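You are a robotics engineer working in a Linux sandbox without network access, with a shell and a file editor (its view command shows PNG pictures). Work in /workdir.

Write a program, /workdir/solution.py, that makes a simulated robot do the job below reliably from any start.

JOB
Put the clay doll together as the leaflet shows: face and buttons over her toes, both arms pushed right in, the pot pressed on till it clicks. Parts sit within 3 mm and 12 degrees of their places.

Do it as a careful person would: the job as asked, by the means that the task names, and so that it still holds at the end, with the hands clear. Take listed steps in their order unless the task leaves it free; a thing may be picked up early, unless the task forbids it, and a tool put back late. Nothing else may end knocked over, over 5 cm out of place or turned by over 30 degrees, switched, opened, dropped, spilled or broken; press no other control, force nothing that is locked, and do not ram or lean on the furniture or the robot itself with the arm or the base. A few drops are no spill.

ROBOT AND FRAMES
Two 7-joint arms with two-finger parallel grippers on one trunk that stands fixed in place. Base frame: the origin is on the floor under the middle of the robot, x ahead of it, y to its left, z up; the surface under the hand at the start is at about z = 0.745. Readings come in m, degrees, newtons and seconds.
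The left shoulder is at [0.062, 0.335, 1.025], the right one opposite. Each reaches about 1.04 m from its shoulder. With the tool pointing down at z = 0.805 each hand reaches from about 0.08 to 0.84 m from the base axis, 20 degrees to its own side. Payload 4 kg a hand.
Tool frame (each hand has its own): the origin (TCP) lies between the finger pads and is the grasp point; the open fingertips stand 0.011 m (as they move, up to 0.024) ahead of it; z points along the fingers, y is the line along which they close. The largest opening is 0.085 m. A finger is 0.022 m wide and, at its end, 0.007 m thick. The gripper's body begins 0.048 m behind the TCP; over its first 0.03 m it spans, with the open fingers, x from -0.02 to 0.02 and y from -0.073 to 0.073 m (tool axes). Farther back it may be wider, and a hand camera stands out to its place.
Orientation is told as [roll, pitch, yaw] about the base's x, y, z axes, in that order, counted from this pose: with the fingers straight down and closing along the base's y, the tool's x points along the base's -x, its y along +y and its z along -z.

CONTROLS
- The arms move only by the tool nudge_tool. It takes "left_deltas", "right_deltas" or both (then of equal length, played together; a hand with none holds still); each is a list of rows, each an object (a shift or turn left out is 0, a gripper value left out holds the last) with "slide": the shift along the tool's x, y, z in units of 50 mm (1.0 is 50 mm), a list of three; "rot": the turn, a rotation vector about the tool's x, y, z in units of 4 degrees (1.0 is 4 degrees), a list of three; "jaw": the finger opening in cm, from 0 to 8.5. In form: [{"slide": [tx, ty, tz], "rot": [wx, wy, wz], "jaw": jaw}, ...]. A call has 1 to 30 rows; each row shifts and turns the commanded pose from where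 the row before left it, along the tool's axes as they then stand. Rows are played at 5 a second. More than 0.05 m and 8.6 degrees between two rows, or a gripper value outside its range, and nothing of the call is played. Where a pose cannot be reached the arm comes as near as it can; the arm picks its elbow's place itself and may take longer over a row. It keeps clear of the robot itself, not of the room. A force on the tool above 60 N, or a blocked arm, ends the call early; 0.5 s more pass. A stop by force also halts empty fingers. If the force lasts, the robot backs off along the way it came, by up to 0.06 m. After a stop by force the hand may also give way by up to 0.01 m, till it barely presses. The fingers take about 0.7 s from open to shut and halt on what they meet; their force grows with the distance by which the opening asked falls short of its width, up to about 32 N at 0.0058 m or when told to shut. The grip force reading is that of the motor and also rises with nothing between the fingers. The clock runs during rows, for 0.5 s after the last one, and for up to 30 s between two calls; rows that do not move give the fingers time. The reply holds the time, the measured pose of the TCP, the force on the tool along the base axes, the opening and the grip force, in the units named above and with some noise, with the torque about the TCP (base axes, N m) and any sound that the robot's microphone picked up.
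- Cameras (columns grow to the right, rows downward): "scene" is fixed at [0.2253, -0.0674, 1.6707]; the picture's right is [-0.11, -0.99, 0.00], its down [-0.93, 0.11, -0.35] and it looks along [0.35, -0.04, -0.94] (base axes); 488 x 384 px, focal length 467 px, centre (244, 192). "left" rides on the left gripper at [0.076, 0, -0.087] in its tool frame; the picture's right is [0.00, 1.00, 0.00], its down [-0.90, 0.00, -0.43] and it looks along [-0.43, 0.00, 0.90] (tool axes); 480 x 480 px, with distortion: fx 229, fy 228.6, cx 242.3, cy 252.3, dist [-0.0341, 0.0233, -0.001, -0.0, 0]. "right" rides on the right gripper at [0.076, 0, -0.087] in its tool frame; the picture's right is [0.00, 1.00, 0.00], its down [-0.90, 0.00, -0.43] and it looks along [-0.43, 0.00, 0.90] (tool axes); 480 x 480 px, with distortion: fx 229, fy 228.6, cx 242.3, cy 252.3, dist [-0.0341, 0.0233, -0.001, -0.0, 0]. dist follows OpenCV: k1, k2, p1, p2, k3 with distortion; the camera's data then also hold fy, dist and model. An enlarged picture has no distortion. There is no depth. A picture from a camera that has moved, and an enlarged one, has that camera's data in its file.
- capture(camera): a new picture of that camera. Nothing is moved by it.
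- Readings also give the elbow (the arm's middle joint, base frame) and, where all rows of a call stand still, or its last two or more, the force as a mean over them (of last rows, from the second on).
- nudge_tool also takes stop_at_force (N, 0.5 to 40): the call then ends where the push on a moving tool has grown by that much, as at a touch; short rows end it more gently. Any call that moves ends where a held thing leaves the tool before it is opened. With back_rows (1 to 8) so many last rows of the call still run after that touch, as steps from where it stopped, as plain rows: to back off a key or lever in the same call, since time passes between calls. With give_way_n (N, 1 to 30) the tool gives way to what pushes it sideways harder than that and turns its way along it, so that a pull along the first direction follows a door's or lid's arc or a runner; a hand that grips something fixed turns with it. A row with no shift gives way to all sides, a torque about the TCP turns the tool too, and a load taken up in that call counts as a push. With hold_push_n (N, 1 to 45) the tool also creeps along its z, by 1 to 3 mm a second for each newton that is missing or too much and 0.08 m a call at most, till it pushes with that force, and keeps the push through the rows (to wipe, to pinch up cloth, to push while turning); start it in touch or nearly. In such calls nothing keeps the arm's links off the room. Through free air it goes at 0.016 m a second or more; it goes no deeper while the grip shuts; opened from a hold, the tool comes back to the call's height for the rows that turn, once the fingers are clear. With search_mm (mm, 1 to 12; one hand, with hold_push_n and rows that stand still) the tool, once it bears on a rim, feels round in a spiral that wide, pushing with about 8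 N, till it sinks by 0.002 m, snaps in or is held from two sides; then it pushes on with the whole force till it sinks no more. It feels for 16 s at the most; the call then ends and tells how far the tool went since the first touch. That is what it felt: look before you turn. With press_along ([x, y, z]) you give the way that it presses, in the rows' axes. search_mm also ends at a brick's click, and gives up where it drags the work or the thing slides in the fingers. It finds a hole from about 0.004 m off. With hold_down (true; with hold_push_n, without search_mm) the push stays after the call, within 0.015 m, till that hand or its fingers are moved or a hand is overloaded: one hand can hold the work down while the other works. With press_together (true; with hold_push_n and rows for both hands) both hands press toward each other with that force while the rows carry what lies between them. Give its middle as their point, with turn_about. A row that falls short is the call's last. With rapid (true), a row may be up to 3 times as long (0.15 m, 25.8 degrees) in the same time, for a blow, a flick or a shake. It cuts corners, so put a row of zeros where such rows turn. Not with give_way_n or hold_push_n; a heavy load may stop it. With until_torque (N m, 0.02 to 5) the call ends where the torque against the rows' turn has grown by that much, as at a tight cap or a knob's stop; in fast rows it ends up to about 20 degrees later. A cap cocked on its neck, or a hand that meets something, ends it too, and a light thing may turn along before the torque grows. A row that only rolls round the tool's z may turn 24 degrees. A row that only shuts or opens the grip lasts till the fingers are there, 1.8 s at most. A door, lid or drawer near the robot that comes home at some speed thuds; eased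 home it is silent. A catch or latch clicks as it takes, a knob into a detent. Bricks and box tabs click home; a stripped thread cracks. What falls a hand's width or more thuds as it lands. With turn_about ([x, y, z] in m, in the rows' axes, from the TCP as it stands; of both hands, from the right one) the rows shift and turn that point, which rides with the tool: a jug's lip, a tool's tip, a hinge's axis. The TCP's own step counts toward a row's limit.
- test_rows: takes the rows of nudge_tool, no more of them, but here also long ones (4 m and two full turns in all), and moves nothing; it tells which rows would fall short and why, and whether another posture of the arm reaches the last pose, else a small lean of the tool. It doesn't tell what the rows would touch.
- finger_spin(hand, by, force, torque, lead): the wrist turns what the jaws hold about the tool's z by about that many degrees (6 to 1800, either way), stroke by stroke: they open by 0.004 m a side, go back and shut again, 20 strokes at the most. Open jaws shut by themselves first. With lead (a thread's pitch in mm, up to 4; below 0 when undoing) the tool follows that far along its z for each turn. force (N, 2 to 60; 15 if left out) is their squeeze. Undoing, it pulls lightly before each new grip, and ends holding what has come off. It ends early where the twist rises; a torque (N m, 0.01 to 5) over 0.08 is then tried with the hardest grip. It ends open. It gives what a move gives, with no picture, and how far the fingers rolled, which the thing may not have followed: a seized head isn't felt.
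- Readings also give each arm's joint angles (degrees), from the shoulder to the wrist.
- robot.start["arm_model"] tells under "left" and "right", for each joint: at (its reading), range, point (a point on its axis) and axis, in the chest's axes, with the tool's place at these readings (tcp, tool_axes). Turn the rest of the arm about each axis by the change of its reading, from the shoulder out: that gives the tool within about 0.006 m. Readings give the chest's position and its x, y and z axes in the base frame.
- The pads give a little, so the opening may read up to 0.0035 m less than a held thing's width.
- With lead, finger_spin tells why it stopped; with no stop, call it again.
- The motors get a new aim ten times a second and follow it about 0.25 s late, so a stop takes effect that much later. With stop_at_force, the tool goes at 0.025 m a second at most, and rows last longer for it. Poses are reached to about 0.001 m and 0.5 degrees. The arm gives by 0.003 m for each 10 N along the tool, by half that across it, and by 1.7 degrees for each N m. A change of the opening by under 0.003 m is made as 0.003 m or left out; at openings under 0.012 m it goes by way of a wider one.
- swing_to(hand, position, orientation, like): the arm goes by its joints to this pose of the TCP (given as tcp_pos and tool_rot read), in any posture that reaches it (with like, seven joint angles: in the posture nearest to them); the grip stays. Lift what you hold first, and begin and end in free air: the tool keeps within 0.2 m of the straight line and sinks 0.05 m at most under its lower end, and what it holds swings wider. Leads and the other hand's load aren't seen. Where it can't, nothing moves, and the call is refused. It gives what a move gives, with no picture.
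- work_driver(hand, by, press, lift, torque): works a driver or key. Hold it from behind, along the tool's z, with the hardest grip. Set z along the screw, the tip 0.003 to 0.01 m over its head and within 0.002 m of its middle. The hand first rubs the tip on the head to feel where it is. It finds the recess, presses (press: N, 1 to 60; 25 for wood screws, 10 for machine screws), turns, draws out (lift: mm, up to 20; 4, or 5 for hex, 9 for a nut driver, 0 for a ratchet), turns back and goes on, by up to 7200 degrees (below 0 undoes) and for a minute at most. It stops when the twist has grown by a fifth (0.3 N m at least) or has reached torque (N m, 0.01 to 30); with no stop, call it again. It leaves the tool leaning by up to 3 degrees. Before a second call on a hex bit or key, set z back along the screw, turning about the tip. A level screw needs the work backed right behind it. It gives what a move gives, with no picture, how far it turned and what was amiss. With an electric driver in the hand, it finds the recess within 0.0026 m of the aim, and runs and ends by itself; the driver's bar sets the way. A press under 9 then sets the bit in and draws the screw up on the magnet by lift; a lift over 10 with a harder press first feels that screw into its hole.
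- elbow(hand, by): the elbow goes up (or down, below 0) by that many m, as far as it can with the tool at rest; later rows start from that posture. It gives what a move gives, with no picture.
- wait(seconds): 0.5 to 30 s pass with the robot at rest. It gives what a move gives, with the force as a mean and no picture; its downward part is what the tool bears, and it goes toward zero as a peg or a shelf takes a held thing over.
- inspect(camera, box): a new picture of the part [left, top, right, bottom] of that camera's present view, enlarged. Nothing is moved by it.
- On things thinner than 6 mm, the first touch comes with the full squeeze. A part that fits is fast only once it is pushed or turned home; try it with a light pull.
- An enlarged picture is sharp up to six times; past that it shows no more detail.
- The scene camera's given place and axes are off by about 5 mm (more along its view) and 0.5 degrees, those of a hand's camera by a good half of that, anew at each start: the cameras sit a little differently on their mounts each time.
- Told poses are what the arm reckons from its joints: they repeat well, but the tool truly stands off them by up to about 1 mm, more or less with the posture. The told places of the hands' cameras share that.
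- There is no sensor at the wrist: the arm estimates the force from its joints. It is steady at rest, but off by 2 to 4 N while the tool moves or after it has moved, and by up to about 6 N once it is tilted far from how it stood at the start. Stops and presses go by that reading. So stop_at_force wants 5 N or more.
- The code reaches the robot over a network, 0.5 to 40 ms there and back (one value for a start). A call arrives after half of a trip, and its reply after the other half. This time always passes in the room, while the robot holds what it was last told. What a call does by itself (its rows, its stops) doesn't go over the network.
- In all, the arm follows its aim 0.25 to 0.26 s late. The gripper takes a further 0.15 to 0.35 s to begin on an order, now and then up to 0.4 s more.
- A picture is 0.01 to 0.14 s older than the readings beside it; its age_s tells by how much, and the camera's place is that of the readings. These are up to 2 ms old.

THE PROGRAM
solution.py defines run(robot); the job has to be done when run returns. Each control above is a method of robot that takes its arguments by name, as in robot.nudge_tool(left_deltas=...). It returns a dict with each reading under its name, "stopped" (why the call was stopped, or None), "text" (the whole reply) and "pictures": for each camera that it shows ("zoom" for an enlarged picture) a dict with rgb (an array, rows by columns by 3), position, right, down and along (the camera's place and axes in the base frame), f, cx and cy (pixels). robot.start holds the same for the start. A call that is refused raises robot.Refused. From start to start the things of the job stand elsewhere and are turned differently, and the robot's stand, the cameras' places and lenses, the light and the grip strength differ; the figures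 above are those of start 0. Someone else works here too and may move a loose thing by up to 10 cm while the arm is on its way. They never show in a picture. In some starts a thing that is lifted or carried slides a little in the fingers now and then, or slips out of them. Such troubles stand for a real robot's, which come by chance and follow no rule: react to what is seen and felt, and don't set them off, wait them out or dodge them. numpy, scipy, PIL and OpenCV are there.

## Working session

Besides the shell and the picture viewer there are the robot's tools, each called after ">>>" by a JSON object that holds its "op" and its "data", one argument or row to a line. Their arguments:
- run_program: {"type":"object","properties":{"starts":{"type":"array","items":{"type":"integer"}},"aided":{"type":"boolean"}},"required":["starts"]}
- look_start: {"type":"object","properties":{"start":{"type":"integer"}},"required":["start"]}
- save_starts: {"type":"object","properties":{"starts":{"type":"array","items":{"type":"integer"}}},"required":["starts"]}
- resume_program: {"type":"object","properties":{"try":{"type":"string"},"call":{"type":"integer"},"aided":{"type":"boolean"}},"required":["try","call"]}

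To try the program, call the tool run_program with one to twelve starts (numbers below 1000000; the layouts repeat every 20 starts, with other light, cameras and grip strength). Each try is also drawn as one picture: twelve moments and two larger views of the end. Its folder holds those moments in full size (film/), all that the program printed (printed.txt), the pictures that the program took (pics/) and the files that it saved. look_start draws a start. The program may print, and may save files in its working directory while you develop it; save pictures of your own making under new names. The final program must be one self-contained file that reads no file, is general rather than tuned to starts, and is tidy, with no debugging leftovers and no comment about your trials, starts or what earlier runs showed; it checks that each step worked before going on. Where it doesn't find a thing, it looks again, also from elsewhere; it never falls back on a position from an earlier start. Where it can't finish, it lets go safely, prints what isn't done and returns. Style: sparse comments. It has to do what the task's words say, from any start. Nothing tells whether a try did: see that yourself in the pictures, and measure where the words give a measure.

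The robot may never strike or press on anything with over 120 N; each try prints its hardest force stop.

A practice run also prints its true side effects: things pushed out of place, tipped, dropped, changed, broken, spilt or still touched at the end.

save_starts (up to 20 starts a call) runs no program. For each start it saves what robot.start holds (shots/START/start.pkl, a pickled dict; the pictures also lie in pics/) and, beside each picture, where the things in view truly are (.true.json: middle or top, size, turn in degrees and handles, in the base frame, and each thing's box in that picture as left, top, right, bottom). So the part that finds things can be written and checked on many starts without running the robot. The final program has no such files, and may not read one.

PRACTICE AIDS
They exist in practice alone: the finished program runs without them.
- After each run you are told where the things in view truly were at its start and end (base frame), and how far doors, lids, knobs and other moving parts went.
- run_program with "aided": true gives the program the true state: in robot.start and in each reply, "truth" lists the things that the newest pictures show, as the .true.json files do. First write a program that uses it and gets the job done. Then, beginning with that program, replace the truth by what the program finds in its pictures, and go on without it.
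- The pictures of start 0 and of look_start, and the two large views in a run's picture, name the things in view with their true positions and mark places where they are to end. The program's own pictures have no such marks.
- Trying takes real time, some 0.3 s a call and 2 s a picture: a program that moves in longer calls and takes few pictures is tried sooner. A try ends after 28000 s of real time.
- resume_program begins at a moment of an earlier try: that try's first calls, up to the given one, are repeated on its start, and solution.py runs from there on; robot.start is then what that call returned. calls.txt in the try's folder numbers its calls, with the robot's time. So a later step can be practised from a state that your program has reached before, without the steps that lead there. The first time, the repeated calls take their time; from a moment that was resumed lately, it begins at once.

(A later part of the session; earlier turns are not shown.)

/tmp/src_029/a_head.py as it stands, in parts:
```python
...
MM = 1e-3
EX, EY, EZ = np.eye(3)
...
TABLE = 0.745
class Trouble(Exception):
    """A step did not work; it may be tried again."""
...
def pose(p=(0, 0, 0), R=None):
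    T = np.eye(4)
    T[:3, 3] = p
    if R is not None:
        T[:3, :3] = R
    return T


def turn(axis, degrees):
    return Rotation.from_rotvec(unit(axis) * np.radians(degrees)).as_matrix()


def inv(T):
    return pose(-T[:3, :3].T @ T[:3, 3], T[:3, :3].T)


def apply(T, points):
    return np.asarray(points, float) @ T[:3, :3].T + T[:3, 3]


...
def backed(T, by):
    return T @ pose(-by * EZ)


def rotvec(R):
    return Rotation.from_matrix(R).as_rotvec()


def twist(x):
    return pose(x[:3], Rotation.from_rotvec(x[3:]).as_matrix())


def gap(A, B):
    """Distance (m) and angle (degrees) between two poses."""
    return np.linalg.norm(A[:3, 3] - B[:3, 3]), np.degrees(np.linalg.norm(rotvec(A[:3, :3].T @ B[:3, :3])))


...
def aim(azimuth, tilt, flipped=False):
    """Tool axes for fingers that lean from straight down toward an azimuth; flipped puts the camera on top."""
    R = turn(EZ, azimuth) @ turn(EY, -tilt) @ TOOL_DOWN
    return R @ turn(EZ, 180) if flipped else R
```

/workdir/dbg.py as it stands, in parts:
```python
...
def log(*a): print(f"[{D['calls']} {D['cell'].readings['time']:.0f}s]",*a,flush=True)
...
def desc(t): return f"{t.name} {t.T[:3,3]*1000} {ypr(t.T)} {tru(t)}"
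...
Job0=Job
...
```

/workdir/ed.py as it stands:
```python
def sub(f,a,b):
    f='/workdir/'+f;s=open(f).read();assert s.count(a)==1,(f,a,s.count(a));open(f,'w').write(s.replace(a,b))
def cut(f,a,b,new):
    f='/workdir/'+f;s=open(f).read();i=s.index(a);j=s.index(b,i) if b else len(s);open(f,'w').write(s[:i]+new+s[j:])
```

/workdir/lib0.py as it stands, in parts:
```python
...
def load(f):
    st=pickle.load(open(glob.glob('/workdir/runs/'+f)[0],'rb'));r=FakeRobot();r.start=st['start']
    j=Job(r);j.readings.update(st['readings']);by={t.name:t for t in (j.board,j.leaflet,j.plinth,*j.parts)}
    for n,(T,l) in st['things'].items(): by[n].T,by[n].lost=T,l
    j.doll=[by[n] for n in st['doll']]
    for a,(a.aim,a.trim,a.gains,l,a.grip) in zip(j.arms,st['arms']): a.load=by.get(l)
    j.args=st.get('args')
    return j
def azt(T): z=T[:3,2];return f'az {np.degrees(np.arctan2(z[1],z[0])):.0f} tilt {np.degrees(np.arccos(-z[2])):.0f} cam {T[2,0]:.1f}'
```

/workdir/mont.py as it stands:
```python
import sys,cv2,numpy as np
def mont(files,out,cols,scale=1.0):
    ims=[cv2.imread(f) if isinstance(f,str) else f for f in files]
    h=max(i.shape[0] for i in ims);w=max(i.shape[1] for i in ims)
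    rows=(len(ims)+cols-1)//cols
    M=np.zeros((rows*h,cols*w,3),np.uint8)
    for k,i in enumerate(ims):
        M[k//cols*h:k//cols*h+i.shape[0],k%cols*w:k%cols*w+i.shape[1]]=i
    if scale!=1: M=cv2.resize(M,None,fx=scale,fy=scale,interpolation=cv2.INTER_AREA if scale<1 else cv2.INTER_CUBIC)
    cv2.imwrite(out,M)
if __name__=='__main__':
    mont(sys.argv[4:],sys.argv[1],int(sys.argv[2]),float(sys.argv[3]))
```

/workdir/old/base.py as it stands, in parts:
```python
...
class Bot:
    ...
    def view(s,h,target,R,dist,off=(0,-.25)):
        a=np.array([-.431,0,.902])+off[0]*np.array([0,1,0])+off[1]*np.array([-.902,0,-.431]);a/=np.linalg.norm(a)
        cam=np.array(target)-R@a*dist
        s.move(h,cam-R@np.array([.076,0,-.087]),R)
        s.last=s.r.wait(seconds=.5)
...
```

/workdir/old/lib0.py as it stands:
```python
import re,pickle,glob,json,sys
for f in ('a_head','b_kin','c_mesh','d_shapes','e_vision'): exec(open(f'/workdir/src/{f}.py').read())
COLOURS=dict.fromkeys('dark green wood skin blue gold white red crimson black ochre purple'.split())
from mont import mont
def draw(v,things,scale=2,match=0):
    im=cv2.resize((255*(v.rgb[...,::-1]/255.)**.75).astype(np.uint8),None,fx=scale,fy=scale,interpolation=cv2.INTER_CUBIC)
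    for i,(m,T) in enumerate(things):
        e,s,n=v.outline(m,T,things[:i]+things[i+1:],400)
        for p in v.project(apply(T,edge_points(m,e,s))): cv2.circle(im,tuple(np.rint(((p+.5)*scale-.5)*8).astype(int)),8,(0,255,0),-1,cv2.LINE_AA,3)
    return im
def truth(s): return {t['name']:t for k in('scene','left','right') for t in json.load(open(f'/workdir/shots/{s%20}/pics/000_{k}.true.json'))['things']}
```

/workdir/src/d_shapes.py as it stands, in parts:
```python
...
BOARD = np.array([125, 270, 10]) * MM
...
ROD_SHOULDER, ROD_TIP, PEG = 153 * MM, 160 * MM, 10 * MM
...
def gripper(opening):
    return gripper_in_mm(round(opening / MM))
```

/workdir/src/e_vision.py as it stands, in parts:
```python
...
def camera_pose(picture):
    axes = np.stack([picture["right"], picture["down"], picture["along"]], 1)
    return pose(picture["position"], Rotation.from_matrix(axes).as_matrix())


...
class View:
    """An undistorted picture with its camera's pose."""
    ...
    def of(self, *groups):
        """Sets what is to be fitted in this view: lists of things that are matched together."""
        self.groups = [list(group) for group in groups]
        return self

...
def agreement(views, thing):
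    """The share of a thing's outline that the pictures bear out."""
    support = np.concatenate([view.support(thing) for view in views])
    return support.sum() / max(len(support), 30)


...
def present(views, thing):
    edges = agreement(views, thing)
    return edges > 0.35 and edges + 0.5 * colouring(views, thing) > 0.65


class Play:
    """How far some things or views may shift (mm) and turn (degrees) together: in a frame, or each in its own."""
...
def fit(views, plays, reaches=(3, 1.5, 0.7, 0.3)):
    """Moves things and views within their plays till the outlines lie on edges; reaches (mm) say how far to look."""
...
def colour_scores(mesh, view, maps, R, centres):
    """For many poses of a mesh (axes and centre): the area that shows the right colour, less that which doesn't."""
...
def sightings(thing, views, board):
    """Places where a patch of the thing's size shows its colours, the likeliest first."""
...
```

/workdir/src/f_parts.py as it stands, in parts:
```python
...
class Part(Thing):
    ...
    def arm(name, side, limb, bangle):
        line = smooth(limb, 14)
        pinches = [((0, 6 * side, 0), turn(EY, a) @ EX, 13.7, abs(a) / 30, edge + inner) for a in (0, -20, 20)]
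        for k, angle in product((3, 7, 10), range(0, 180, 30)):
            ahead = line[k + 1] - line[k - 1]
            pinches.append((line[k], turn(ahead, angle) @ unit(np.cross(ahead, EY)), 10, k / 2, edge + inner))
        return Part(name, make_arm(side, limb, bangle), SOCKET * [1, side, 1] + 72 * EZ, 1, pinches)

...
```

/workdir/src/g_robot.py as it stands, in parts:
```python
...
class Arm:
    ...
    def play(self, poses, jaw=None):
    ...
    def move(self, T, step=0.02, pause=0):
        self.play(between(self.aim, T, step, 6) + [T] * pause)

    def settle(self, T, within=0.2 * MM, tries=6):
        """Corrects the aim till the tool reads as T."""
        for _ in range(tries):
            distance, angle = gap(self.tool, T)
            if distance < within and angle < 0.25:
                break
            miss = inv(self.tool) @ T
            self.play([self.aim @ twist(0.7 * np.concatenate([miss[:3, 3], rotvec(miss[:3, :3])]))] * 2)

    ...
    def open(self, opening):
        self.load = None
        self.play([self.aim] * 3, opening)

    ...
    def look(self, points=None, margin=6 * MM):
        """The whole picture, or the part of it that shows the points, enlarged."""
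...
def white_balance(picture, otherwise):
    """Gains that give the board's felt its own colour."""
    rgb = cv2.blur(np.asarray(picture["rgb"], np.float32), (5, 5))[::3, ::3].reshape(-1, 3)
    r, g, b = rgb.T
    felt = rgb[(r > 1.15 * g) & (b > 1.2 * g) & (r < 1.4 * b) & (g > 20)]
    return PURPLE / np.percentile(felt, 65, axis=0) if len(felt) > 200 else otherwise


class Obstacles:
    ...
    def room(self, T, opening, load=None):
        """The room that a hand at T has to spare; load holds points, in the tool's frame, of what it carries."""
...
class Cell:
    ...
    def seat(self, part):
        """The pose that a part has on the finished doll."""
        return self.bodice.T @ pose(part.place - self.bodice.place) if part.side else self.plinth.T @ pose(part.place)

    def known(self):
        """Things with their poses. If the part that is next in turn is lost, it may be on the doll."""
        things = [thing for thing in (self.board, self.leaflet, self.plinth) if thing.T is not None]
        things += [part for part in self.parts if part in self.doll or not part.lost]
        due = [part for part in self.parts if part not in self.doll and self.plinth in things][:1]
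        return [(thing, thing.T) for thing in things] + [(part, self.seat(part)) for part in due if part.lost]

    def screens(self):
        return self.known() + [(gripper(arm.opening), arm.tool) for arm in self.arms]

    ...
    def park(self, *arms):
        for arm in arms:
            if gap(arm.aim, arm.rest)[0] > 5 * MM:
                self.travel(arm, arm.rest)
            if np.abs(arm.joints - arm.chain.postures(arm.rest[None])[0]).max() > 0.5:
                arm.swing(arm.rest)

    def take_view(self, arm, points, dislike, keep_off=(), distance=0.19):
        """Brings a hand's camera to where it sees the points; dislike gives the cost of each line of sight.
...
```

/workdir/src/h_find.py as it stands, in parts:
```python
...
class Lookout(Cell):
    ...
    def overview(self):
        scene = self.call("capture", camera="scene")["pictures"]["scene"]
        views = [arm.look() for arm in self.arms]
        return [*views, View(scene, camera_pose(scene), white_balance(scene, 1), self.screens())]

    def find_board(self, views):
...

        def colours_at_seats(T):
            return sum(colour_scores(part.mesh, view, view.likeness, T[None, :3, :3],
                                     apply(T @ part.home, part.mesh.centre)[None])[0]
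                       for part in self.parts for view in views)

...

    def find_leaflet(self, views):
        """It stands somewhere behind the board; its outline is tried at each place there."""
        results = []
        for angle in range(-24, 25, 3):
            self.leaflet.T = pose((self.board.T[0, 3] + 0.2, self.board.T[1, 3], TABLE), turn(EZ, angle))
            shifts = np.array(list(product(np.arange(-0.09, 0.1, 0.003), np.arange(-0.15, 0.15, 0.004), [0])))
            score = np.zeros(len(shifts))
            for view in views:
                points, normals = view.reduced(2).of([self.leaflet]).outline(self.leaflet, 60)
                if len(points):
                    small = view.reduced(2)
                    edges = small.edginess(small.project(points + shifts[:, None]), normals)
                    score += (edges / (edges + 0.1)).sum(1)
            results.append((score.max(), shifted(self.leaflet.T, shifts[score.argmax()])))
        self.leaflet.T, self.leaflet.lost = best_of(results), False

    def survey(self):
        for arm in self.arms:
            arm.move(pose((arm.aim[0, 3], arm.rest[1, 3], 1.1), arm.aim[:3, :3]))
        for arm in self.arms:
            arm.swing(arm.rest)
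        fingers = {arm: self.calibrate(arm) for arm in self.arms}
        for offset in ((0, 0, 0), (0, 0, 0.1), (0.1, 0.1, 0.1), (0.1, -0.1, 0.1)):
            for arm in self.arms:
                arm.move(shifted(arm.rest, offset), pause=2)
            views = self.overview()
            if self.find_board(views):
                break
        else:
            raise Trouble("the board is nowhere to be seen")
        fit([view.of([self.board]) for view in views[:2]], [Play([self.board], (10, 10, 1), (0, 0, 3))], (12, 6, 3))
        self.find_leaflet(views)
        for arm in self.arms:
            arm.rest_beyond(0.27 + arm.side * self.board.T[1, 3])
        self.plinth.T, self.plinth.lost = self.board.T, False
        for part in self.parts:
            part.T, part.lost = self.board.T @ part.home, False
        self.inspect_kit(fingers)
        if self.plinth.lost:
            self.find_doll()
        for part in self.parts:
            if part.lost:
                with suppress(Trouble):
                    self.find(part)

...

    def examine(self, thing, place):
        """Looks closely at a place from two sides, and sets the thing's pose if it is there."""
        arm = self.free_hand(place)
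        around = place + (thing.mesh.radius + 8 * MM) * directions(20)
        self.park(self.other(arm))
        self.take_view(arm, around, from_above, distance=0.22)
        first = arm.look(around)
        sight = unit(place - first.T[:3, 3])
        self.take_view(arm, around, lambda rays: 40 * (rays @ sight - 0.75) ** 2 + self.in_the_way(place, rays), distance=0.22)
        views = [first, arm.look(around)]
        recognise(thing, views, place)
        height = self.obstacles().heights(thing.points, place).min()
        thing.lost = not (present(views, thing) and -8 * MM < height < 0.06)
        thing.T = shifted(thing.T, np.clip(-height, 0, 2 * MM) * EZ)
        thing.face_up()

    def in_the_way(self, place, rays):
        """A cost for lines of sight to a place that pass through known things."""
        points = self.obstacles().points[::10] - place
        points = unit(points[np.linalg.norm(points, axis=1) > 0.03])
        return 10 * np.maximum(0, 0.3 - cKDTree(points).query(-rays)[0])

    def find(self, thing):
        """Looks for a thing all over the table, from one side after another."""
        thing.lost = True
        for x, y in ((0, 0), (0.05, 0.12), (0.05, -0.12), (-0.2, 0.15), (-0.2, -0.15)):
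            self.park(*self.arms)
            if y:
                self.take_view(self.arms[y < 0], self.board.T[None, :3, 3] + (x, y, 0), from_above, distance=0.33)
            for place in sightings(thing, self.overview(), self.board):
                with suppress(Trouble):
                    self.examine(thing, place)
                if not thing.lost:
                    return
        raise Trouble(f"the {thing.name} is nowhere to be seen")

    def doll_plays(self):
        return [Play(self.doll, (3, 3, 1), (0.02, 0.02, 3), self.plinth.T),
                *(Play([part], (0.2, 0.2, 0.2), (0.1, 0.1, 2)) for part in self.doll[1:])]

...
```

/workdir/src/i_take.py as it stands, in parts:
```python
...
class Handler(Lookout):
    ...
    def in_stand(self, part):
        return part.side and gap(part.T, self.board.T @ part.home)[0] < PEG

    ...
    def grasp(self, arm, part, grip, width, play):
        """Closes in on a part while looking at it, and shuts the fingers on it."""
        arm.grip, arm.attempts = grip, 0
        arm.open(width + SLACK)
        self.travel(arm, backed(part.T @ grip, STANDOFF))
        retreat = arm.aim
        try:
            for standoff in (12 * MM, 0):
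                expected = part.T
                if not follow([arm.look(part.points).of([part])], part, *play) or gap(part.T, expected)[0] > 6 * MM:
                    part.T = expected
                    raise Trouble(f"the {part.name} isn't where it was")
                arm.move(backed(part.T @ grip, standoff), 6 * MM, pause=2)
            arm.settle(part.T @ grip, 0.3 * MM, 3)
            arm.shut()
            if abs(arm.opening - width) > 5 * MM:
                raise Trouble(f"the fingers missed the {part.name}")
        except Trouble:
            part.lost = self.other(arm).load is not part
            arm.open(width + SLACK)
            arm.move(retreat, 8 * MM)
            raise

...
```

```bash
cd /workdir && cat > t1.py <<'E'
exec(open('lib0.py').read())
j=load('034_start36/state_792.pkl');p=j.parts[-2]
for pos,az,tilt,fl in (((538.06,-348.39,866.31),90,25,1),((577.88,-340.61,860.77),150,15,0),((610.56,-285.89,866.31),90,25,1),((553.06,-323.39,866.31),90,25,1)):
    T=pose(np.array(pos)*MM,aim(az,tilt,fl));print(azt(T),gripper(.085).room(apply(inv(T),p.points))*1000)
import re
for d in sorted(glob.glob('runs/03[0-4]_start*')):
    try: L=open(d+'/log.txt').read().split('\n')
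    except: continue
    E={'left':[],'right':[]};last=None
    for l in L:
        m=re.search(r'travel (left|right)',l)
        if m: last=m[1];continue
        m=re.search(r'present .* plinth .*TRUE d\[(.*?)\]',l)
        if m and last: E[last].append(np.linalg.norm(np.array(m[1].split(),float)));last=None
    print(d[5:],*[f'{k} {np.median(v):.1f} {np.max(v):.1f}' for k,v in E.items() if v])
E
./py t1.py
```

```text
az 90 tilt 25 cam 0.4 25.0
az 150 tilt 15 cam -0.3 25.0
az 90 tilt 25 cam 0.4 18.819858953765998
az 90 tilt 25 cam 0.4 12.73206942975521
030_start10
030_start16 left 0.7 1.5 right 1.0 1.8
030_start17 left 1.5 2.0 right 1.1 1.7
030_start20 left 1.9 2.8 right 4.0 4.6
030_start25 left 2.1 2.5 right 0.9 1.6
030_start29 left 1.4 2.0 right 1.7 2.7
030_start3 right 1.1 1.1
030_start31 left 1.7 2.1 right 1.4 2.1
030_start32
030_start33 left 1.1 1.4 right 0.9 1.4
030_start38 left 1.6 1.8 right 2.4 2.5
030_start7 right 0.5 0.5
031_start10 left 1.2 1.7 right 1.7 2.3
031_start22 left 2.1 2.8 right 1.8 3.3
031_start3 left 0.9 1.2 right 1.5 2.2
031_start32 left 1.8 2.1 right 1.3 1.8
031_start34 left 5.8 5.8 right 1.6 2.5
031_start7 left 1.4 1.9 right 1.1 1.6
032_start10 left 1.1 1.5 right 1.6 2.4
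032_start24 left 1.1 1.6 right 1.0 1.4
032_start26 left 1.5 2.3 right 1.4 2.5
032_start27 left 1.9 2.3 right 1.6 2.2
032_start32 left 1.7 2.0 right 1.3 1.7
032_start34 left 1.1 1.3 right 1.8 2.1
032_start35 left 1.1 1.7 right 0.9 1.6
033_start16 left 1.0 1.4 right 1.1 1.6
033_start21 left 1.5 2.1 right 1.3 2.0
033_start23 left 1.5 1.9 right 1.2 1.8
033_start28 left 1.1 1.7 right 0.8 1.1
033_start34 left 0.7 1.4 right 1.7 2.0
033_start37 left 1.5 1.6 right 1.3 1.9
033_start39 left 1.1 1.7 right 2.2 2.7
034_start16 left 0.9 1.6 right 1.1 1.5
034_start34 left 0.9 1.9 right 2.0 2.6
034_start36 left 2.0 6.5 right 1.6 2.1
034_start45 left 2.0 2.8 right 1.1 1.8
034_start49 left 2.0 2.4 right 1.4 1.9
034_start51 left 1.8 2.3 right 2.0 2.8
034_start53 left 1.0 1.4 right 1.1 1.7
```

```bash
cd /workdir && ./lg 034_start36 0 800 'out |REL' | grep -A1 -E 'travel left' | grep -B1 -E '(present|ABSENT)' | grep -v '^--' | sed -E 's/(plinth|skirt|belt|bodice|necklace|head|pad|pot|arm) \[[-0-9. ]+\] \[[-0-9. ]+\]/\1/; s/\[[-0-9. ]+\] \[[-0-9. ]+\]$//; s/ yaw.*//' | paste - - | cut -c1-190 | head -50; grep trim runs/034_start36/log.txt
```

```text
[78 136s] travel left [527.93 22.52 809.21] az -90 tilt 48 cam -0.7 [3. 51. -9. 101. -68. 44. -41.] 	[79 136s] present 0.84 0.75 skirt d[2.2 0.09 3.07]
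[94 158s] travel left [475.81 -72.96 946.33] az -88 tilt 48 cam -0.7 [16. 33. -9. 103. -65. 42. -65.] 	[98 158s] present 0.69 0.86 skirt d[1.42 -0.64 1.84]
[151 245s] travel left [432.3 104.62 810.96] az -105 tilt 48 cam 0.7 [-25. 56. -39. 109. -26. 37. 125.] 	[152 245s] present 0.88 0.92 belt d[3.77 -1.08 2.93]
[168 269s] travel left [484.17 -86.07 948.03] az -102 tilt 47 cam 0.7 [0. 45. -38. 89. -30. 43. 98.] 	[172 269s] present 0.75 0.88 belt d[2.55 -0.45 0.77]
[234 368s] travel left [511.81 -72.3 949.09] az -120 tilt 55 cam -0.8 [14. 53. -7. 67. -49. 80. -61.] 	[235 368s] present 0.47 0.93 plinth d[0.26 -2.94 3.23]
[279 422s] travel left [419.93 -102.86 899.11] az -30 tilt 45 cam -0.7 [52. 31. -14. 120. 111. 31. 46.] 	[280 422s] present 0.85 0.92 plinth d[1.32 0.35 0.01]
[302 473s] travel left [517.81 -65.86 936.51] az -120 tilt 65 cam -0.9 [14. 58. 0. 66. -61. 88. -52.] 	[303 473s] present 0.49 0.91 plinth d[2.19 -2.81 3.89]
[323 510s] travel left [455.76 -58.85 940.99] az -75 tilt 65 cam -0.9 [4. 38. -22. 126. -118. 44. -11.] 	[324 510s] present 0.88 0.87 plinth d[3.94 -1.8 3.8]
[364 565s] travel left [420.12 -104.82 918.95] az -30 tilt 45 cam -0.7 [65. 27. 4. 119. 106. 21. 48.] 	[365 565s] present 0.81 0.94 plinth d[1.68 0.3 -0.99]
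[392 632s] travel left [435.94 -27.86 893.91] az -107 tilt 62 cam -0.7 [4. 48. -12. 103. -66. 62. -75.] 	[393 632s] present 0.83 0.80 head d[2.27 -0.18 4.87]
[410 678s] travel left [443.61 -23.16 886.08] az -118 tilt 68 cam -0.7 [6. 56. -8. 89. -58. 76. -76.] 	[411 678s] present 0.83 0.78 head d[2.37 0.37 4.68]
[428 721s] travel left [422.01 -21.44 894.47] az -94 tilt 61 cam 0.5 [-20. 54. -48. 117. -67. 26. 90.] 	[429 721s] present 0.83 0.65 head d[4.27 0.89 4.75]
[444 761s] travel left [423.97 -20.46 893.12] az -94 tilt 61 cam -0.7 [-1. 44. -18. 116. -80. 49. -67.] 	[445 761s] present 0.79 0.79 head d[3.26 -0.89 4.32]
[460 803s] travel left [423.09 -18.77 892.19] az -95 tilt 63 cam 0.6 [-21. 57. -49. 116. -63. 27. 93.] 	[461 803s] present 0.82 0.57 head d[4.66 1.44 5.18]
[476 844s] travel left [436.3 -28.88 891.76] az -108 tilt 64 cam -0.6 [5. 50. -10. 102. -66. 64. -84.] 	[477 844s] present 0.38 0.72 head d[0.09 1.36 2.88]
[497 884s] travel left [527.3 -127.99 948.98] az -119 tilt 21 cam -0.0 [28. 52. -17. 49. -8. 77. -13.] 	[501 884s] present 0.58 0.72 head d[-0.23 2.18 0.43]
[564 987s] travel left [511.6 -72.83 948.57] az -120 tilt 55 cam -0.8 [13. 53. -9. 66. -47. 80. -62.] 	[565 987s] ABSENT 0.25 0.92 plinth d[0.25 -2.96 3.59]
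[573 1008s] travel left [394.15 -89.97 898.21] az -30 tilt 25 cam -0.4 [32. 33. -38. 106. 58. 39. 104.] 	[576 1008s] present 0.55 0.86 plinth d[-0.47 -0.24 0.14]
[581 1028s] travel left [512.69 -72.23 949.9] az -120 tilt 55 cam -0.8 [13. 53. -10. 66. -46. 79. -63.] 	[582 1028s] ABSENT 0.25 0.92 plinth d[0.19 -2.72 3.42]
[588 1042s] travel left [395.27 -89.35 899.54] az -30 tilt 25 cam -0.4 [31. 33. -39. 106. 59. 40. 104.] 	[591 1042s] present 0.58 0.86 plinth d[-0.69 -0.5 0.21]
[601 1086s] travel left [490. -14.3 942.05] az -74 tilt 84 cam 0.6 [-10. 55. -24. 124. -110. 64. -123.] 	[602 1086s] present 0.87 0.29 pad d[5.31 2.96 4.81]
[617 1138s] travel left [508.63 -14.41 945.22] az -107 tilt 84 cam -0.0 [1. 60. -6. 85. -73. 88. -124.] 	[618 1138s] present 0.83 0.80 pad d[4.14 0.99 5.58]
[634 1186s] travel left [446.62 -22.37 884.3] az -119 tilt 70 cam -0.8 [-0. 60. -19. 86. -51. 73. -6.] 	[635 1186s] present 0.89 0.80 pad d[2.96 0.13 4.85]
[651 1235s] travel left [501.62 -13.52 939.15] az -86 tilt 88 cam 0.4 [-7. 58. -16. 110. -93. 73. -122.] 	[652 1235s] present 0.84 0.83 pad d[5.51 2.21 4.83]
[688 1328s] travel left [454.97 -58.22 935.15] az -75 tilt 65 cam -0.9 [-9. 44. -41. 125. -123. 32. -0.] 	[689 1328s] present 0.48 0.87 plinth d[4.1 -1.67 4.74]
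[726 1380s] travel left [422.66 -104.56 958.97] az -30 tilt 45 cam -0.7 [53. 23. -12. 116. 87. 26. 71.] 	[727 1380s] present 0.67 0.95 plinth d[1.23 -0.02 -1.19]
[748 1430s] travel left [517.72 -66.25 935.31] az -120 tilt 65 cam -0.9 [17. 58. 7. 66. -65. 91. -51.] 	[749 1430s] present 0.53 0.89 plinth d[1.43 -2.3 3.69]
[790 1481s] travel left [423.91 -104.04 975.74] az -30 tilt 45 cam -0.7 [62. 20. 2. 115. 77. 21. 80.] 	[791 1481s] present 0.69 0.94 plinth d[1.37 0.28 -1.25]
[796 1510s] travel left [540.77 -263.29 842.81] az -105 tilt 52 cam 0.7 [19. 72. -40. 55. -16. 45. 106.] 	[797 1510s] present 0.84 0.64 raised arm d[5.48 0.87 4.85]
[10 29s] trim left [-0.68  1.82 -0.8 ] [-0. -0.  0.] [0.19 0.83 0.83 0.82 0.83 0.78]
[16 36s] trim right [-2.91 -5.22 -4.06] [0. 0. 0.] [0.82 0.81 0.75 0.78 0.84 0.84]
[55 81s] trim left [-0.69  1.26 -0.65] [-0.32  0.01  0.03]
[55 81s] trim right [-3.12 -5.39 -4.02] [-0.08  0.16  0.18]
```

```bash
cd /workdir && cat ed.py fo.py && cat > e1.py <<'E'
from ed import *
g,h,i='src/g_robot.py','src/h_find.py','src/i_take.py'
sub(g,"self.play([self.aim @ twist(0.7 * np.concatenate([miss[:3, 3], rotvec(miss[:3, :3])]))] * 2)","self.move(self.aim @ twist(0.7 * np.concatenate([miss[:3, 3], rotvec(miss[:3, :3])])), pause=1)")
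sub(g,'''"""Things with their poses. If the part that is next in turn is lost, it may be on the doll."""''','''"""Things with their poses. A lost part may be where it began or, if it is next in turn, on the doll."""''')
sub(g,'''        return [(thing, thing.T) for thing in things] + [(part, self.seat(part)) for part in due if part.lost]
''','''        return [*((thing, thing.T) for thing in things), *((part, self.seat(part)) for part in due if part.lost),
                *((part, self.home(part)) for part in self.parts if due and part not in things)]
''')
sub(g,'''    def known(self):''','''    def home(self, part):
        """The pose that a part has in the kit."""
        return self.board.T @ part.home

    def known(self):''')
sub(h,"part.T, part.lost = self.board.T @ part.home, False","part.T, part.lost = self.home(part), False")
sub(i,"gap(part.T, self.board.T @ part.home)[0] < PEG","gap(part.T, self.home(part))[0] < PEG")
sub(i,"gap(part.T, expected)[0] > 6 * MM","gap(part.T, expected)[0] > 11 * MM")
sub(i,'''                arm.move(backed(part.T @ grip, standoff), 6 * MM, pause=2)
            arm.settle(part.T @ grip, 0.3 * MM, 3)''','''                goal = backed(part.T @ grip, standoff)
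                arm.move(goal, 6 * MM, pause=2)
            arm.settle(goal, 0.3 * MM, 3)''')
sub(h,"Play(self.doll, (3, 3, 1), (0.02, 0.02, 3), self.plinth.T)","Play(self.doll, (3, 3, 2), (0.02, 0.02, 3), self.plinth.T)")
E
python3 e1.py; ls runs/034_start36/pics | sed -n '1,5p'; grep -nE 'capture' runs/034_start36/calls.txt | awk '{print $1,$2,$3,$4,$5,$6}' | tail -12; sed -n 813,818p runs/034_start36/calls.txt | cut -c1-150
```

```text
def sub(f,a,b):
    f='/workdir/'+f;s=open(f).read();assert s.count(a)==1,(f,a,s.count(a));open(f,'w').write(s.replace(a,b))
def cut(f,a,b,new):
    f='/workdir/'+f;s=open(f).read();i=s.index(a);j=s.index(b,i) if b else len(s);open(f,'w').write(s[:i]+new+s[j:])
exec(open('lib0.py').read())
def num(s): return np.array(s.split(),float)
def pic(d,n):
    I=[int(l.split()[0]) for l in open(d+'/calls.txt') if 'inspect' in l];Z=sorted(int(f.split('/')[-1].split('_')[0]) for f in glob.glob(d+'/pics/*_zoom.json'));assert len(I)==len(Z),(len(I),len(Z));n=Z[I.index(n)]
    p=json.load(open(f'{d}/pics/{n:03d}_zoom.json'));p['rgb']=cv2.imread(f'{d}/pics/{n:03d}_zoom.png')[...,::-1];return p
def cases(name,before):
  for d in sorted(glob.glob('runs/029_start*')+glob.glob('runs/03*_start*')):
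    L=open(d+'/log.txt').read();m=re.search(r"\[(\d+) \d+s\] === SAVED "+before,L)
    if not m: continue
    L=L[m.end():];g=re.search('GRASP '+name+r' (\w+)',L);w=re.search(r'shut ([\d.]+)',L)
    if not g or 'REL' not in L: continue
    P=re.findall(r"\[(\d+) \d+s\] \w+ ([\d.]+) [\d.]+ "+name+r" \[(.*?)\] \[(.*?)\] TRUE d\[(.*?)\] yaw (\S+) tilt (\d+)",L[:L.index('REL')])
    if len(P)!=5: continue
    T=lambda x:pose(num(x[2])*MM,Rotation.from_euler('xyz',num(x[3]),degrees=True).as_matrix())
    j=load(d[5:]+f'/state_{m[1]}.pkl');a=j.arms[g[1]=='right'];h=j.other(a);p=next(q for q in j.parts if q.name==name)
    c0,c1=int(P[2][0]),int(P[3][0]);p0,p1,p2=pic(d,c0),pic(d,c1-1),pic(d,c1)
    tool=camera_pose(p1)@inv(a.mount);p.T=camera_pose(p1)@inv(camera_pose(p0))@T(P[2])
    scr=j.known()+[(gripper(float(w[1])),tool)]
    views=[View(q,camera_pose(q)@x.trim,x.gains,scr).of(j.doll) for q,x in ((p1,a),(p2,h))]
    fit(views,[Play(views[1:],1.5,0),*j.doll_plays()],(4,2,1,.5))
    yield d,p,[v.of([p]) for v in views],P[3],float(w[1])
000_left.json
000_left.png
000_right.json
000_right.png
000_scene.json
1638:1638 3777.8 s capture  
1639:1639 3777.8 s capture  
1640:1640 3777.8 s capture  
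1660:1660 3837.8 s capture  
1661:1661 3837.8 s capture  
1662:1662 3837.9 s capture  
1681:1681 3895.3 s capture  
1682:1682 3895.4 s capture  
1683:1683 3895.4 s capture  
1706:1706 3966.1 s capture  
1707:1707 3966.2 s capture  
1708:1708 3966.2 s capture  
813 1540.5 s capture
814 1543.8 s nudge_tool
815 1543.8 s inspect
816 1549.5 s nudge_tool
817 1549.5 s inspect
818 1556.8 s nudge_tool
```

```bash
cd /workdir && ./py mont.py /tmp/a.png 2 0.7 $(ls runs/034_start36/d0817*.jpg runs/034_start36/d0865*.jpg runs/034_start36/d0892*.jpg runs/034_start36/d1055*.jpg)
```

```text
(no output)
```

View /tmp/a.png

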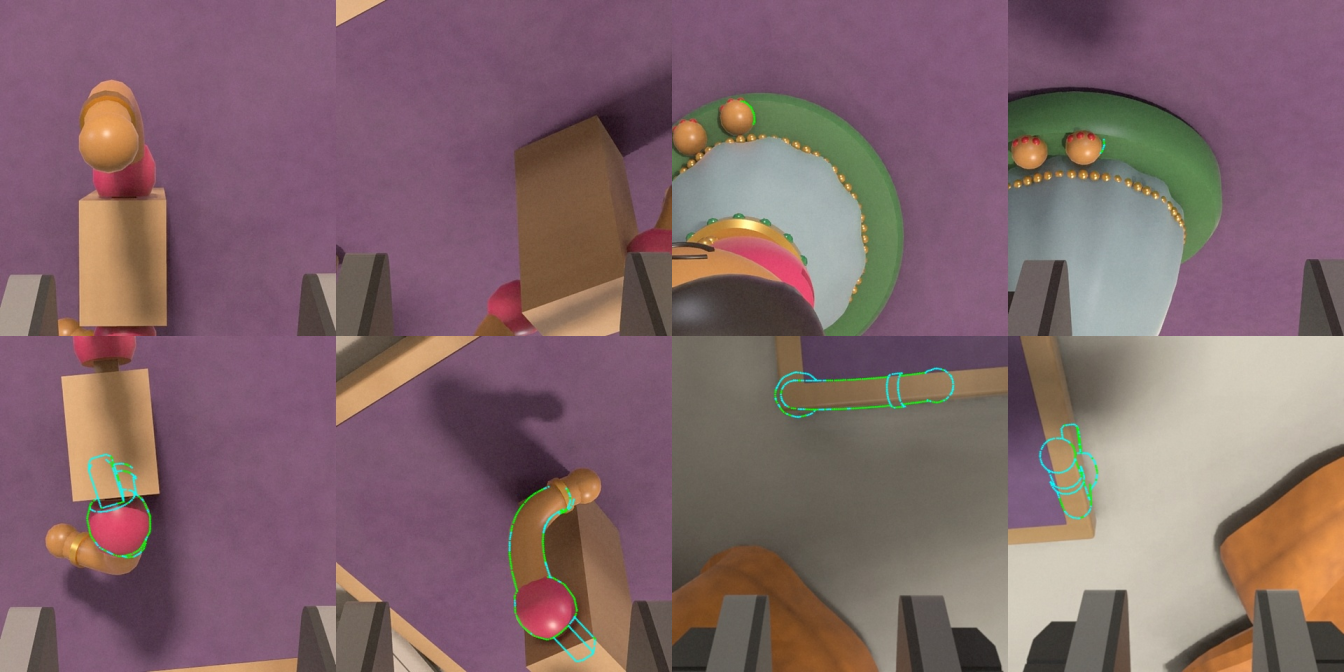

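```bash
cd /workdir && cat > t1.py <<'E'
import re,glob,numpy as np
good,bad=[],[]
for d in sorted(glob.glob('runs/03[0-4]_start*')+glob.glob('runs/029_start*')):
    try: L=open(d+'/log.txt').read().split('\n')
    except: continue
    on=0
    for l in L:
        if 'sightings' in l: on=1
        if 'GRASP' in l or 'SAVED' in l or 'TROUBLE in find' in l: on=0
        m=re.search(r'\] (present|ABSENT) (\S+) (\S+) ([a-z ]+) \[.*TRUE d\[(.*?)\]',l)
        if m and on:
            e=np.linalg.norm(np.array(m[5].split(),float));(good if e<12 else bad).append((float(m[2]),float(m[3]),m[4],d[5:],round(e,1)))
print(len(good),sorted(good)[:10]);print(sorted(good,key=lambda x:x[1])[:8]);print(len(bad),sorted(bad)[-8:])
E
./py t1.py
```

```text
98 [(0.26, 0.68, 'head', '031_start3', np.float64(7.8)), (0.43, 0.76, 'head', '030_start38', np.float64(4.0)), (0.53, 0.78, 'raised arm', '033_start34', np.float64(2.6)), (0.55, 0.72, 'head', '033_start16', np.float64(7.1)), (0.57, 0.75, 'head', '029_start19', np.float64(2.3)), (0.57, 0.82, 'raised arm', '033_start34', np.float64(2.9)), (0.58, 0.78, 'head', '033_start21', np.float64(2.0)), (0.6, 0.77, 'head', '030_start7', np.float64(0.9)), (0.6, 0.79, 'head', '033_start39', np.float64(0.9)), (0.62, 0.73, 'head', '034_start36', np.float64(1.2))]
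[(0.77, 0.61, 'head', '030_start31', np.float64(1.1)), (0.92, 0.63, 'pot', '030_start16', np.float64(1.2)), (0.96, 0.63, 'pot', '030_start33', np.float64(0.9)), (0.93, 0.63, 'pot', '034_start16', np.float64(0.9)), (0.96, 0.63, 'pot', '034_start36', np.float64(0.7)), (0.97, 0.64, 'pot', '030_start25', np.float64(1.4)), (0.97, 0.64, 'pot', '030_start31', np.float64(1.7)), (0.98, 0.64, 'pot', '033_start28', np.float64(1.7))]
114 [(0.43, 0.86, 'raised arm', '034_start36', np.float64(63.1)), (0.43, 0.87, 'raised arm', '034_start36', np.float64(62.9)), (0.44, 0.84, 'raised arm', '034_start36', np.float64(64.1)), (0.45, 0.83, 'raised arm', '034_start36', np.float64(63.0)), (0.47, 0.45, 'raised arm', '034_start36', np.float64(213.9)), (0.47, 0.87, 'raised arm', '034_start36', np.float64(63.1)), (0.5, 0.86, 'raised arm', '034_start36', np.float64(63.9)), (0.8, 0.3, 'raised arm', '034_start36', np.float64(202.4))]
```

```bash
cd /workdir && cat > e1.py <<'E'
from ed import *
g,h,i='src/g_robot.py','src/h_find.py','src/i_take.py'
cut(h,"        def colours_at_seats(T):","    def find_leaflet",'''        def suits(T):
            if not self.board.lost:
                return T[:3, 0] @ self.board.T[:3, 0]
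            return sum(colour_scores(part.mesh, view, view.likeness, T[None, :3, :3],
                                     apply(T @ part.home, part.mesh.centre)[None])[0]
                       for part in self.parts for view in views)

        angle += 90 * (sides[0] > sides[1])
        place = (*np.multiply(middle, MM), TABLE + BOARD[2])
        self.board.T = max((pose(place, turn(EZ, angle + a)) for a in (0, 180)), key=suits)
        self.board.lost = False
        fit([view.of([self.board]) for view in views[:2]], [Play([self.board], (10, 10, 1), (0, 0, 3))], (12, 6, 3))
        return True

    def check_board(self, views):
        """Finds the board anew if it has been moved. What is at its seat on it has gone along."""
        seated = [part for part in self.parts if gap(part.T, self.home(part))[0] < PEG]
        before, score = self.board.T, agreement([view.of([self.board]) for view in views[:2]], self.board)
        if self.find_board(views) and agreement(views[:2], self.board) > score + 0.25:
            for part in seated:
                part.T = self.home(part)
        else:
            self.board.T = before

''')
sub(h,'''            raise Trouble("the board is nowhere to be seen")
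        fit([view.of([self.board]) for view in views[:2]], [Play([self.board], (10, 10, 1), (0, 0, 3))], (12, 6, 3))
''','''            raise Trouble("the board is nowhere to be seen")
''')
sub(h,'''        thing.lost = not (present(views, thing) and -8 * MM < height < 0.06)
''','''        like_wood = thing.side and agreement(views, thing) < 0.5
        thing.lost = like_wood or not (present(views, thing) and -8 * MM < height < 0.06)
''')
cut(h,"    def find(self, thing):","    def doll_plays",'''    def find(self, part):
        """Looks for a part all over the table, from one side after another; for an arm in its stand, too."""
        part.lost = True
        for x, y in ((0, 0), (0.05, 0.12), (0.05, -0.12), (-0.2, 0.15), (-0.2, -0.15)):
            self.park(*self.arms)
            if y:
                self.take_view(self.arms[y < 0], self.board.T[None, :3, 3] + (x, y, 0), from_above, distance=0.33)
            else:
                self.check_board(self.overview())
            stand = [apply(self.home(part), part.mesh.centre)] if part.side and not y else []
            for place in stand + sightings(part, self.overview(), self.board):
                with suppress(Trouble):
                    self.examine(part, place)
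                if not part.lost:
                    return
        raise Trouble(f"the {part.name} is nowhere to be seen")

''')
s=open(h).read();a=s.index("    def examine(");b=s.index("    def in_the_way")
open(h,'w').write(s[:a]+s[a:b].replace('thing','part')+s[b:])
E
python3 e1.py; cat > t1.py <<'E'
exec(open('lib0.py').read())
def views(j,d,k):
    out=[]
    for a in j.arms:
        f=max(x for x in glob.glob(f'{d}/pics/*_{a.name}.json') if k<int(x.split('/')[-1].split('_')[0])<=k+2)
        p=json.load(open(f));p['rgb']=cv2.imread(f[:-4]+'png')[...,::-1];out.append(View(p,camera_pose(p)@a.trim,a.gains,j.known()+[(gripper(.085),camera_pose(p)@inv(a.mount))]))
    p=json.load(open(f'{d}/pics/{k:03d}_scene.json'));p['rgb']=cv2.imread(f'{d}/pics/{k:03d}_scene.png')[...,::-1]
    return out+[View(p,camera_pose(p),white_balance(p,1))]
for d in ('034_start36','033_start34','034_start45','034_start16','032_start10'):
  S=sorted(int(f.split('/')[-1].split('_')[0]) for f in glob.glob(f'runs/{d}/pics/*_scene.json'))
  st=sorted(int(f.split('_')[-1][:-4]) for f in glob.glob(f'runs/{d}/state_*.pkl'))
  j=load(f'{d}/state_{st[0]}.pkl');T=j.board.T
  for k in S[2::max(1,len(S)//10)]:
    j.board.T=T;V=views(j,'runs/'+d,k);a0=agreement([v.of([j.board]) for v in V[:2]],j.board);ok=j.find_board(V);a1=agreement(V[:2],j.board)
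    print(d,k,ok,f'{a0:.2f} {a1:.2f}',np.array(gap(T,j.board.T))*[1000,1])
E
./py t1.py
```

```text
034_start36 67 True 0.68 0.70 [1.32 0.03]
034_start36 721 True 0.57 0.51 [2.2  0.03]
034_start36 942 True 0.04 0.59 [30.28  4.83]
034_start36 1046 True 0.05 0.69 [29.5   4.89]
034_start36 1148 True 0.07 0.58 [28.91  4.85]
034_start36 1242 True 0.09 0.70 [28.8   4.92]
034_start36 1348 True 0.05 0.63 [26.58  4.41]
034_start36 1462 True 0.11 0.64 [27.33  4.48]
034_start36 1572 True 0.04 0.71 [29.26  4.55]
034_start36 1675 True 0.12 0.59 [20.27  1.93]
034_start36 1764 True 0.03 0.87 [110.21  12.61]
033_start34 67 True 0.62 0.62 [0.29 0.04]
033_start34 79 True 0.62 0.61 [0.2  0.05]
033_start34 872 True 0.66 0.63 [0.66 0.08]
033_start34 893 True 0.65 0.63 [0.88 0.13]
034_start45 67 True 0.64 0.68 [0.97 0.14]
034_start45 79 True 0.63 0.67 [1.04 0.18]
034_start16 67 True 0.68 0.80 [1.43 0.04]
034_start16 77 True 0.68 0.81 [1.49 0.05]
032_start10 66 True 0.53 0.67 [1.15 0.13]
032_start10 78 True 0.48 0.69 [1.24 0.11]
```

```bash
cd /workdir && cat > e1.py <<'E'
from ed import *
g,h,i='src/g_robot.py','src/h_find.py','src/i_take.py'
sub(h,'''            else:
                self.check_board(self.overview())
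            stand = [apply(self.home(part), part.mesh.centre)] if part.side and not y else []
            for place in stand + sightings(part, self.overview(), self.board):''','''            places = sightings(part, self.overview(), self.board)
            if part.side and not y:
                places.insert(0, apply(self.home(part), part.mesh.centre))
            for place in places:''')
sub(h,'''        views = [arm.look() for arm in self.arms]
        return [*views, View(scene, camera_pose(scene), white_balance(scene, 1), self.screens())]
''','''        views = [*(arm.look() for arm in self.arms), View(scene, camera_pose(scene), white_balance(scene, 1), self.screens())]
        if not self.board.lost:
            self.check_board(views)
        return views
''')
E
python3 e1.py; cat > exp.py <<'E'
def _asm(j):
    j.survey()
    for p in j.parts[-2:]+j.parts[:4]+j.parts[5:6]:
        try: j.find(p);log('FOUND',desc(p),j.in_stand(p),gap(p.T,j.home(p)))
        except Trouble as e: log('NOTFOUND',p.name)
Job0.assemble=_asm
E
./build.sh dbg.py exp.py
```

```text
2155 solution.py
```

>>> {"op": "run_program", "data": {
  "starts": [36,34,23],
  "aided": true
}}

```text
start 36: the program ran to its end; ended at 405 s after 201 calls; force stops 0; side effects: none; picture: runs/035_start36/film.png
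truly, at the start (base frame, m): doll skirt middle [0.528, -0.01, 0.788], turned -90.0 degrees; doll belt middle [0.423, 0.07, 0.767], turned -90.0 degrees; doll bodice middle [0.528, 0.07, 0.779], turned -90.0 degrees; doll necklace middle [0.423, -0.01, 0.766], turned -90.0 degrees; doll head middle [0.444, -0.269, 0.773], turned -127.0 degrees; head pad middle [0.423, -0.34, 0.766], turned -90.0 degrees; raised arm middle [0.528, -0.314, 0.83], turned -90.0 degrees; lowered arm middle [0.52, -0.353, 0.789], turned -90.0 degrees; doll pot middle [0.592, -0.244, 0.767], turned -46.0 degrees; doll plinth middle [0.478, -0.135, 0.835], turned -90.0 degrees; doll board middle [0.478, -0.135, 0.778], turned -90.0 degrees; doll leaflet middle [0.749, -0.099, 0.878], turned -96.0 degrees; orange t-shirt middle [0.621, 0.304, 0.777], its own corners (two of the hem, then the upper outer ends) [[0.542, 0.3, 0.746], [0.614, 0.308, 0.746], [0.67, 0.206, 0.746], [0.566, 0.381, 0.746]], the middle of its top edge [0.705, 0.282, 0.75], 20% lying open
truly, at the end (base frame, m): doll skirt middle [0.528, -0.01, 0.788], turned -90.0 degrees; doll belt middle [0.423, 0.07, 0.767], turned -90.0 degrees; doll bodice middle [0.528, 0.07, 0.779], turned -90.0 degrees; doll necklace middle [0.423, -0.01, 0.766], turned -90.0 degrees; doll head middle [0.444, -0.269, 0.773], turned -127.0 degrees; head pad middle [0.423, -0.34, 0.766], turned -90.0 degrees; raised arm middle [0.528, -0.314, 0.83], turned -90.0 degrees; lowered arm middle [0.52, -0.353, 0.789], turned -90.0 degrees; doll pot middle [0.592, -0.244, 0.767], turned -46.0 degrees; orange t-shirt middle [0.621, 0.304, 0.777], its own corners (two of the hem, then the upper outer ends) [[0.542, 0.3, 0.746], [0.614, 0.308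, 0.746], [0.67, 0.206, 0.746], [0.566, 0.381, 0.746]], the middle of its top edge [0.705, 0.282, 0.75], 20% lying open; doll plinth middle [0.478, -0.135, 0.835], turned -90.0 degrees; doll board middle [0.478, -0.135, 0.778], turned -90.0 degrees
The doll is together. 375s cpu 43s 343MB

start 34: the program ran to its end; ended at 585 s after 261 calls; force stops 0; side effects: none; picture: runs/035_start34/film.png
truly, at the start (base frame, m): doll skirt middle [0.678, 0.19, 0.788], turned -90.0 degrees; doll belt middle [0.573, 0.27, 0.767], turned -90.0 degrees; doll bodice middle [0.678, 0.27, 0.779], turned -90.0 degrees; doll necklace middle [0.573, 0.19, 0.766], turned -90.0 degrees; doll head middle [0.63, -0.039, 0.772], turned 161.0 degrees; head pad middle [0.573, -0.14, 0.766], turned -90.0 degrees; raised arm middle [0.678, -0.114, 0.83], turned -90.0 degrees; lowered arm middle [0.67, -0.153, 0.789], turned -90.0 degrees; doll pot middle [0.747, 0.022, 0.767], turned 97.0 degrees; doll plinth middle [0.628, 0.065, 0.835], turned -90.0 degrees; doll board middle [0.628, 0.065, 0.778], turned -90.0 degrees
truly, at the end (base frame, m): doll skirt middle [0.678, 0.19, 0.788], turned -90.0 degrees; doll belt middle [0.573, 0.27, 0.767], turned -90.0 degrees; doll bodice middle [0.678, 0.27, 0.779], turned -90.0 degrees; doll necklace middle [0.573, 0.19, 0.766], turned -90.0 degrees; doll head middle [0.63, -0.039, 0.772], turned 161.0 degrees; head pad middle [0.573, -0.14, 0.766], turned -90.0 degrees; raised arm middle [0.678, -0.114, 0.83], turned -90.0 degrees; lowered arm middle [0.67, -0.153, 0.789], turned -90.0 degrees; doll pot middle [0.747, 0.022, 0.767], turned 97.0 degrees; doll plinth middle [0.628, 0.065, 0.835], turned -90.0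 degrees; doll board middle [0.628, 0.065, 0.778], turned -90.0 degrees; orange t-shirt middle [0.771, 0.505, 0.777], its own corners (two of the hem, then the upper outer ends) [[0.692, 0.5, 0.746], [0.764, 0.508, 0.746], [0.82, 0.406, 0.746], [0.716, 0.582, 0.746]], the middle of its top edge [0.855, 0.482, 0.75], 20% lying open
The doll is together. 503s cpu 66s 351MB

start 23: the program ran to its end; ended at 392 s after 194 calls; force stops 0; side effects: none; picture: runs/035_start23/film.png
truly, at the start (base frame, m): doll skirt middle [0.628, 0.14, 0.788], turned -90.0 degrees; doll belt middle [0.523, 0.22, 0.767], turned -90.0 degrees; doll bodice middle [0.628, 0.22, 0.779], turned -90.0 degrees; doll necklace middle [0.523, 0.14, 0.766], turned -90.0 degrees; doll head middle [0.724, -0.1, 0.762], turned -81.0 degrees; head pad middle [0.523, -0.19, 0.766], turned -90.0 degrees; raised arm middle [0.628, -0.164, 0.83], turned -90.0 degrees; lowered arm middle [0.62, -0.203, 0.789], turned -90.0 degrees; doll pot middle [0.584, -0.099, 0.767], turned -134.0 degrees; doll plinth middle [0.578, 0.015, 0.835], turned -90.0 degrees; doll board middle [0.578, 0.015, 0.778], turned -90.0 degrees
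truly, at the end (base frame, m): doll skirt middle [0.628, 0.14, 0.788], turned -90.0 degrees; doll belt middle [0.523, 0.22, 0.767], turned -90.0 degrees; doll bodice middle [0.628, 0.22, 0.779], turned -90.0 degrees; doll necklace middle [0.523, 0.14, 0.766], turned -90.0 degrees; doll head middle [0.724, -0.1, 0.762], turned -81.0 degrees; head pad middle [0.523, -0.19, 0.766], turned -90.0 degrees; raised arm middle [0.628, -0.164, 0.83], turned -90.0 degrees; lowered arm middle [0.62, -0.203, 0.789], turned -90.0 degrees; doll pot middle [0.584, -0.099, 0.767], turned -134.0 degrees; doll plinth middle [0.578, 0.015, 0.835], turned -90.0 degrees; orange t-shirt middle [0.721, 0.455, 0.777], its own corners (two of the hem, then the upper outer ends) [[0.642, 0.45, 0.746], [0.714, 0.458, 0.746], [0.77, 0.356, 0.746], [0.666, 0.532, 0.746]], the middle of its top edge [0.805, 0.432, 0.75], 20% lying open; doll board middle [0.578, 0.015, 0.778], turned -90.0 degrees
The doll is together. 384s cpu 44s 348MB
```

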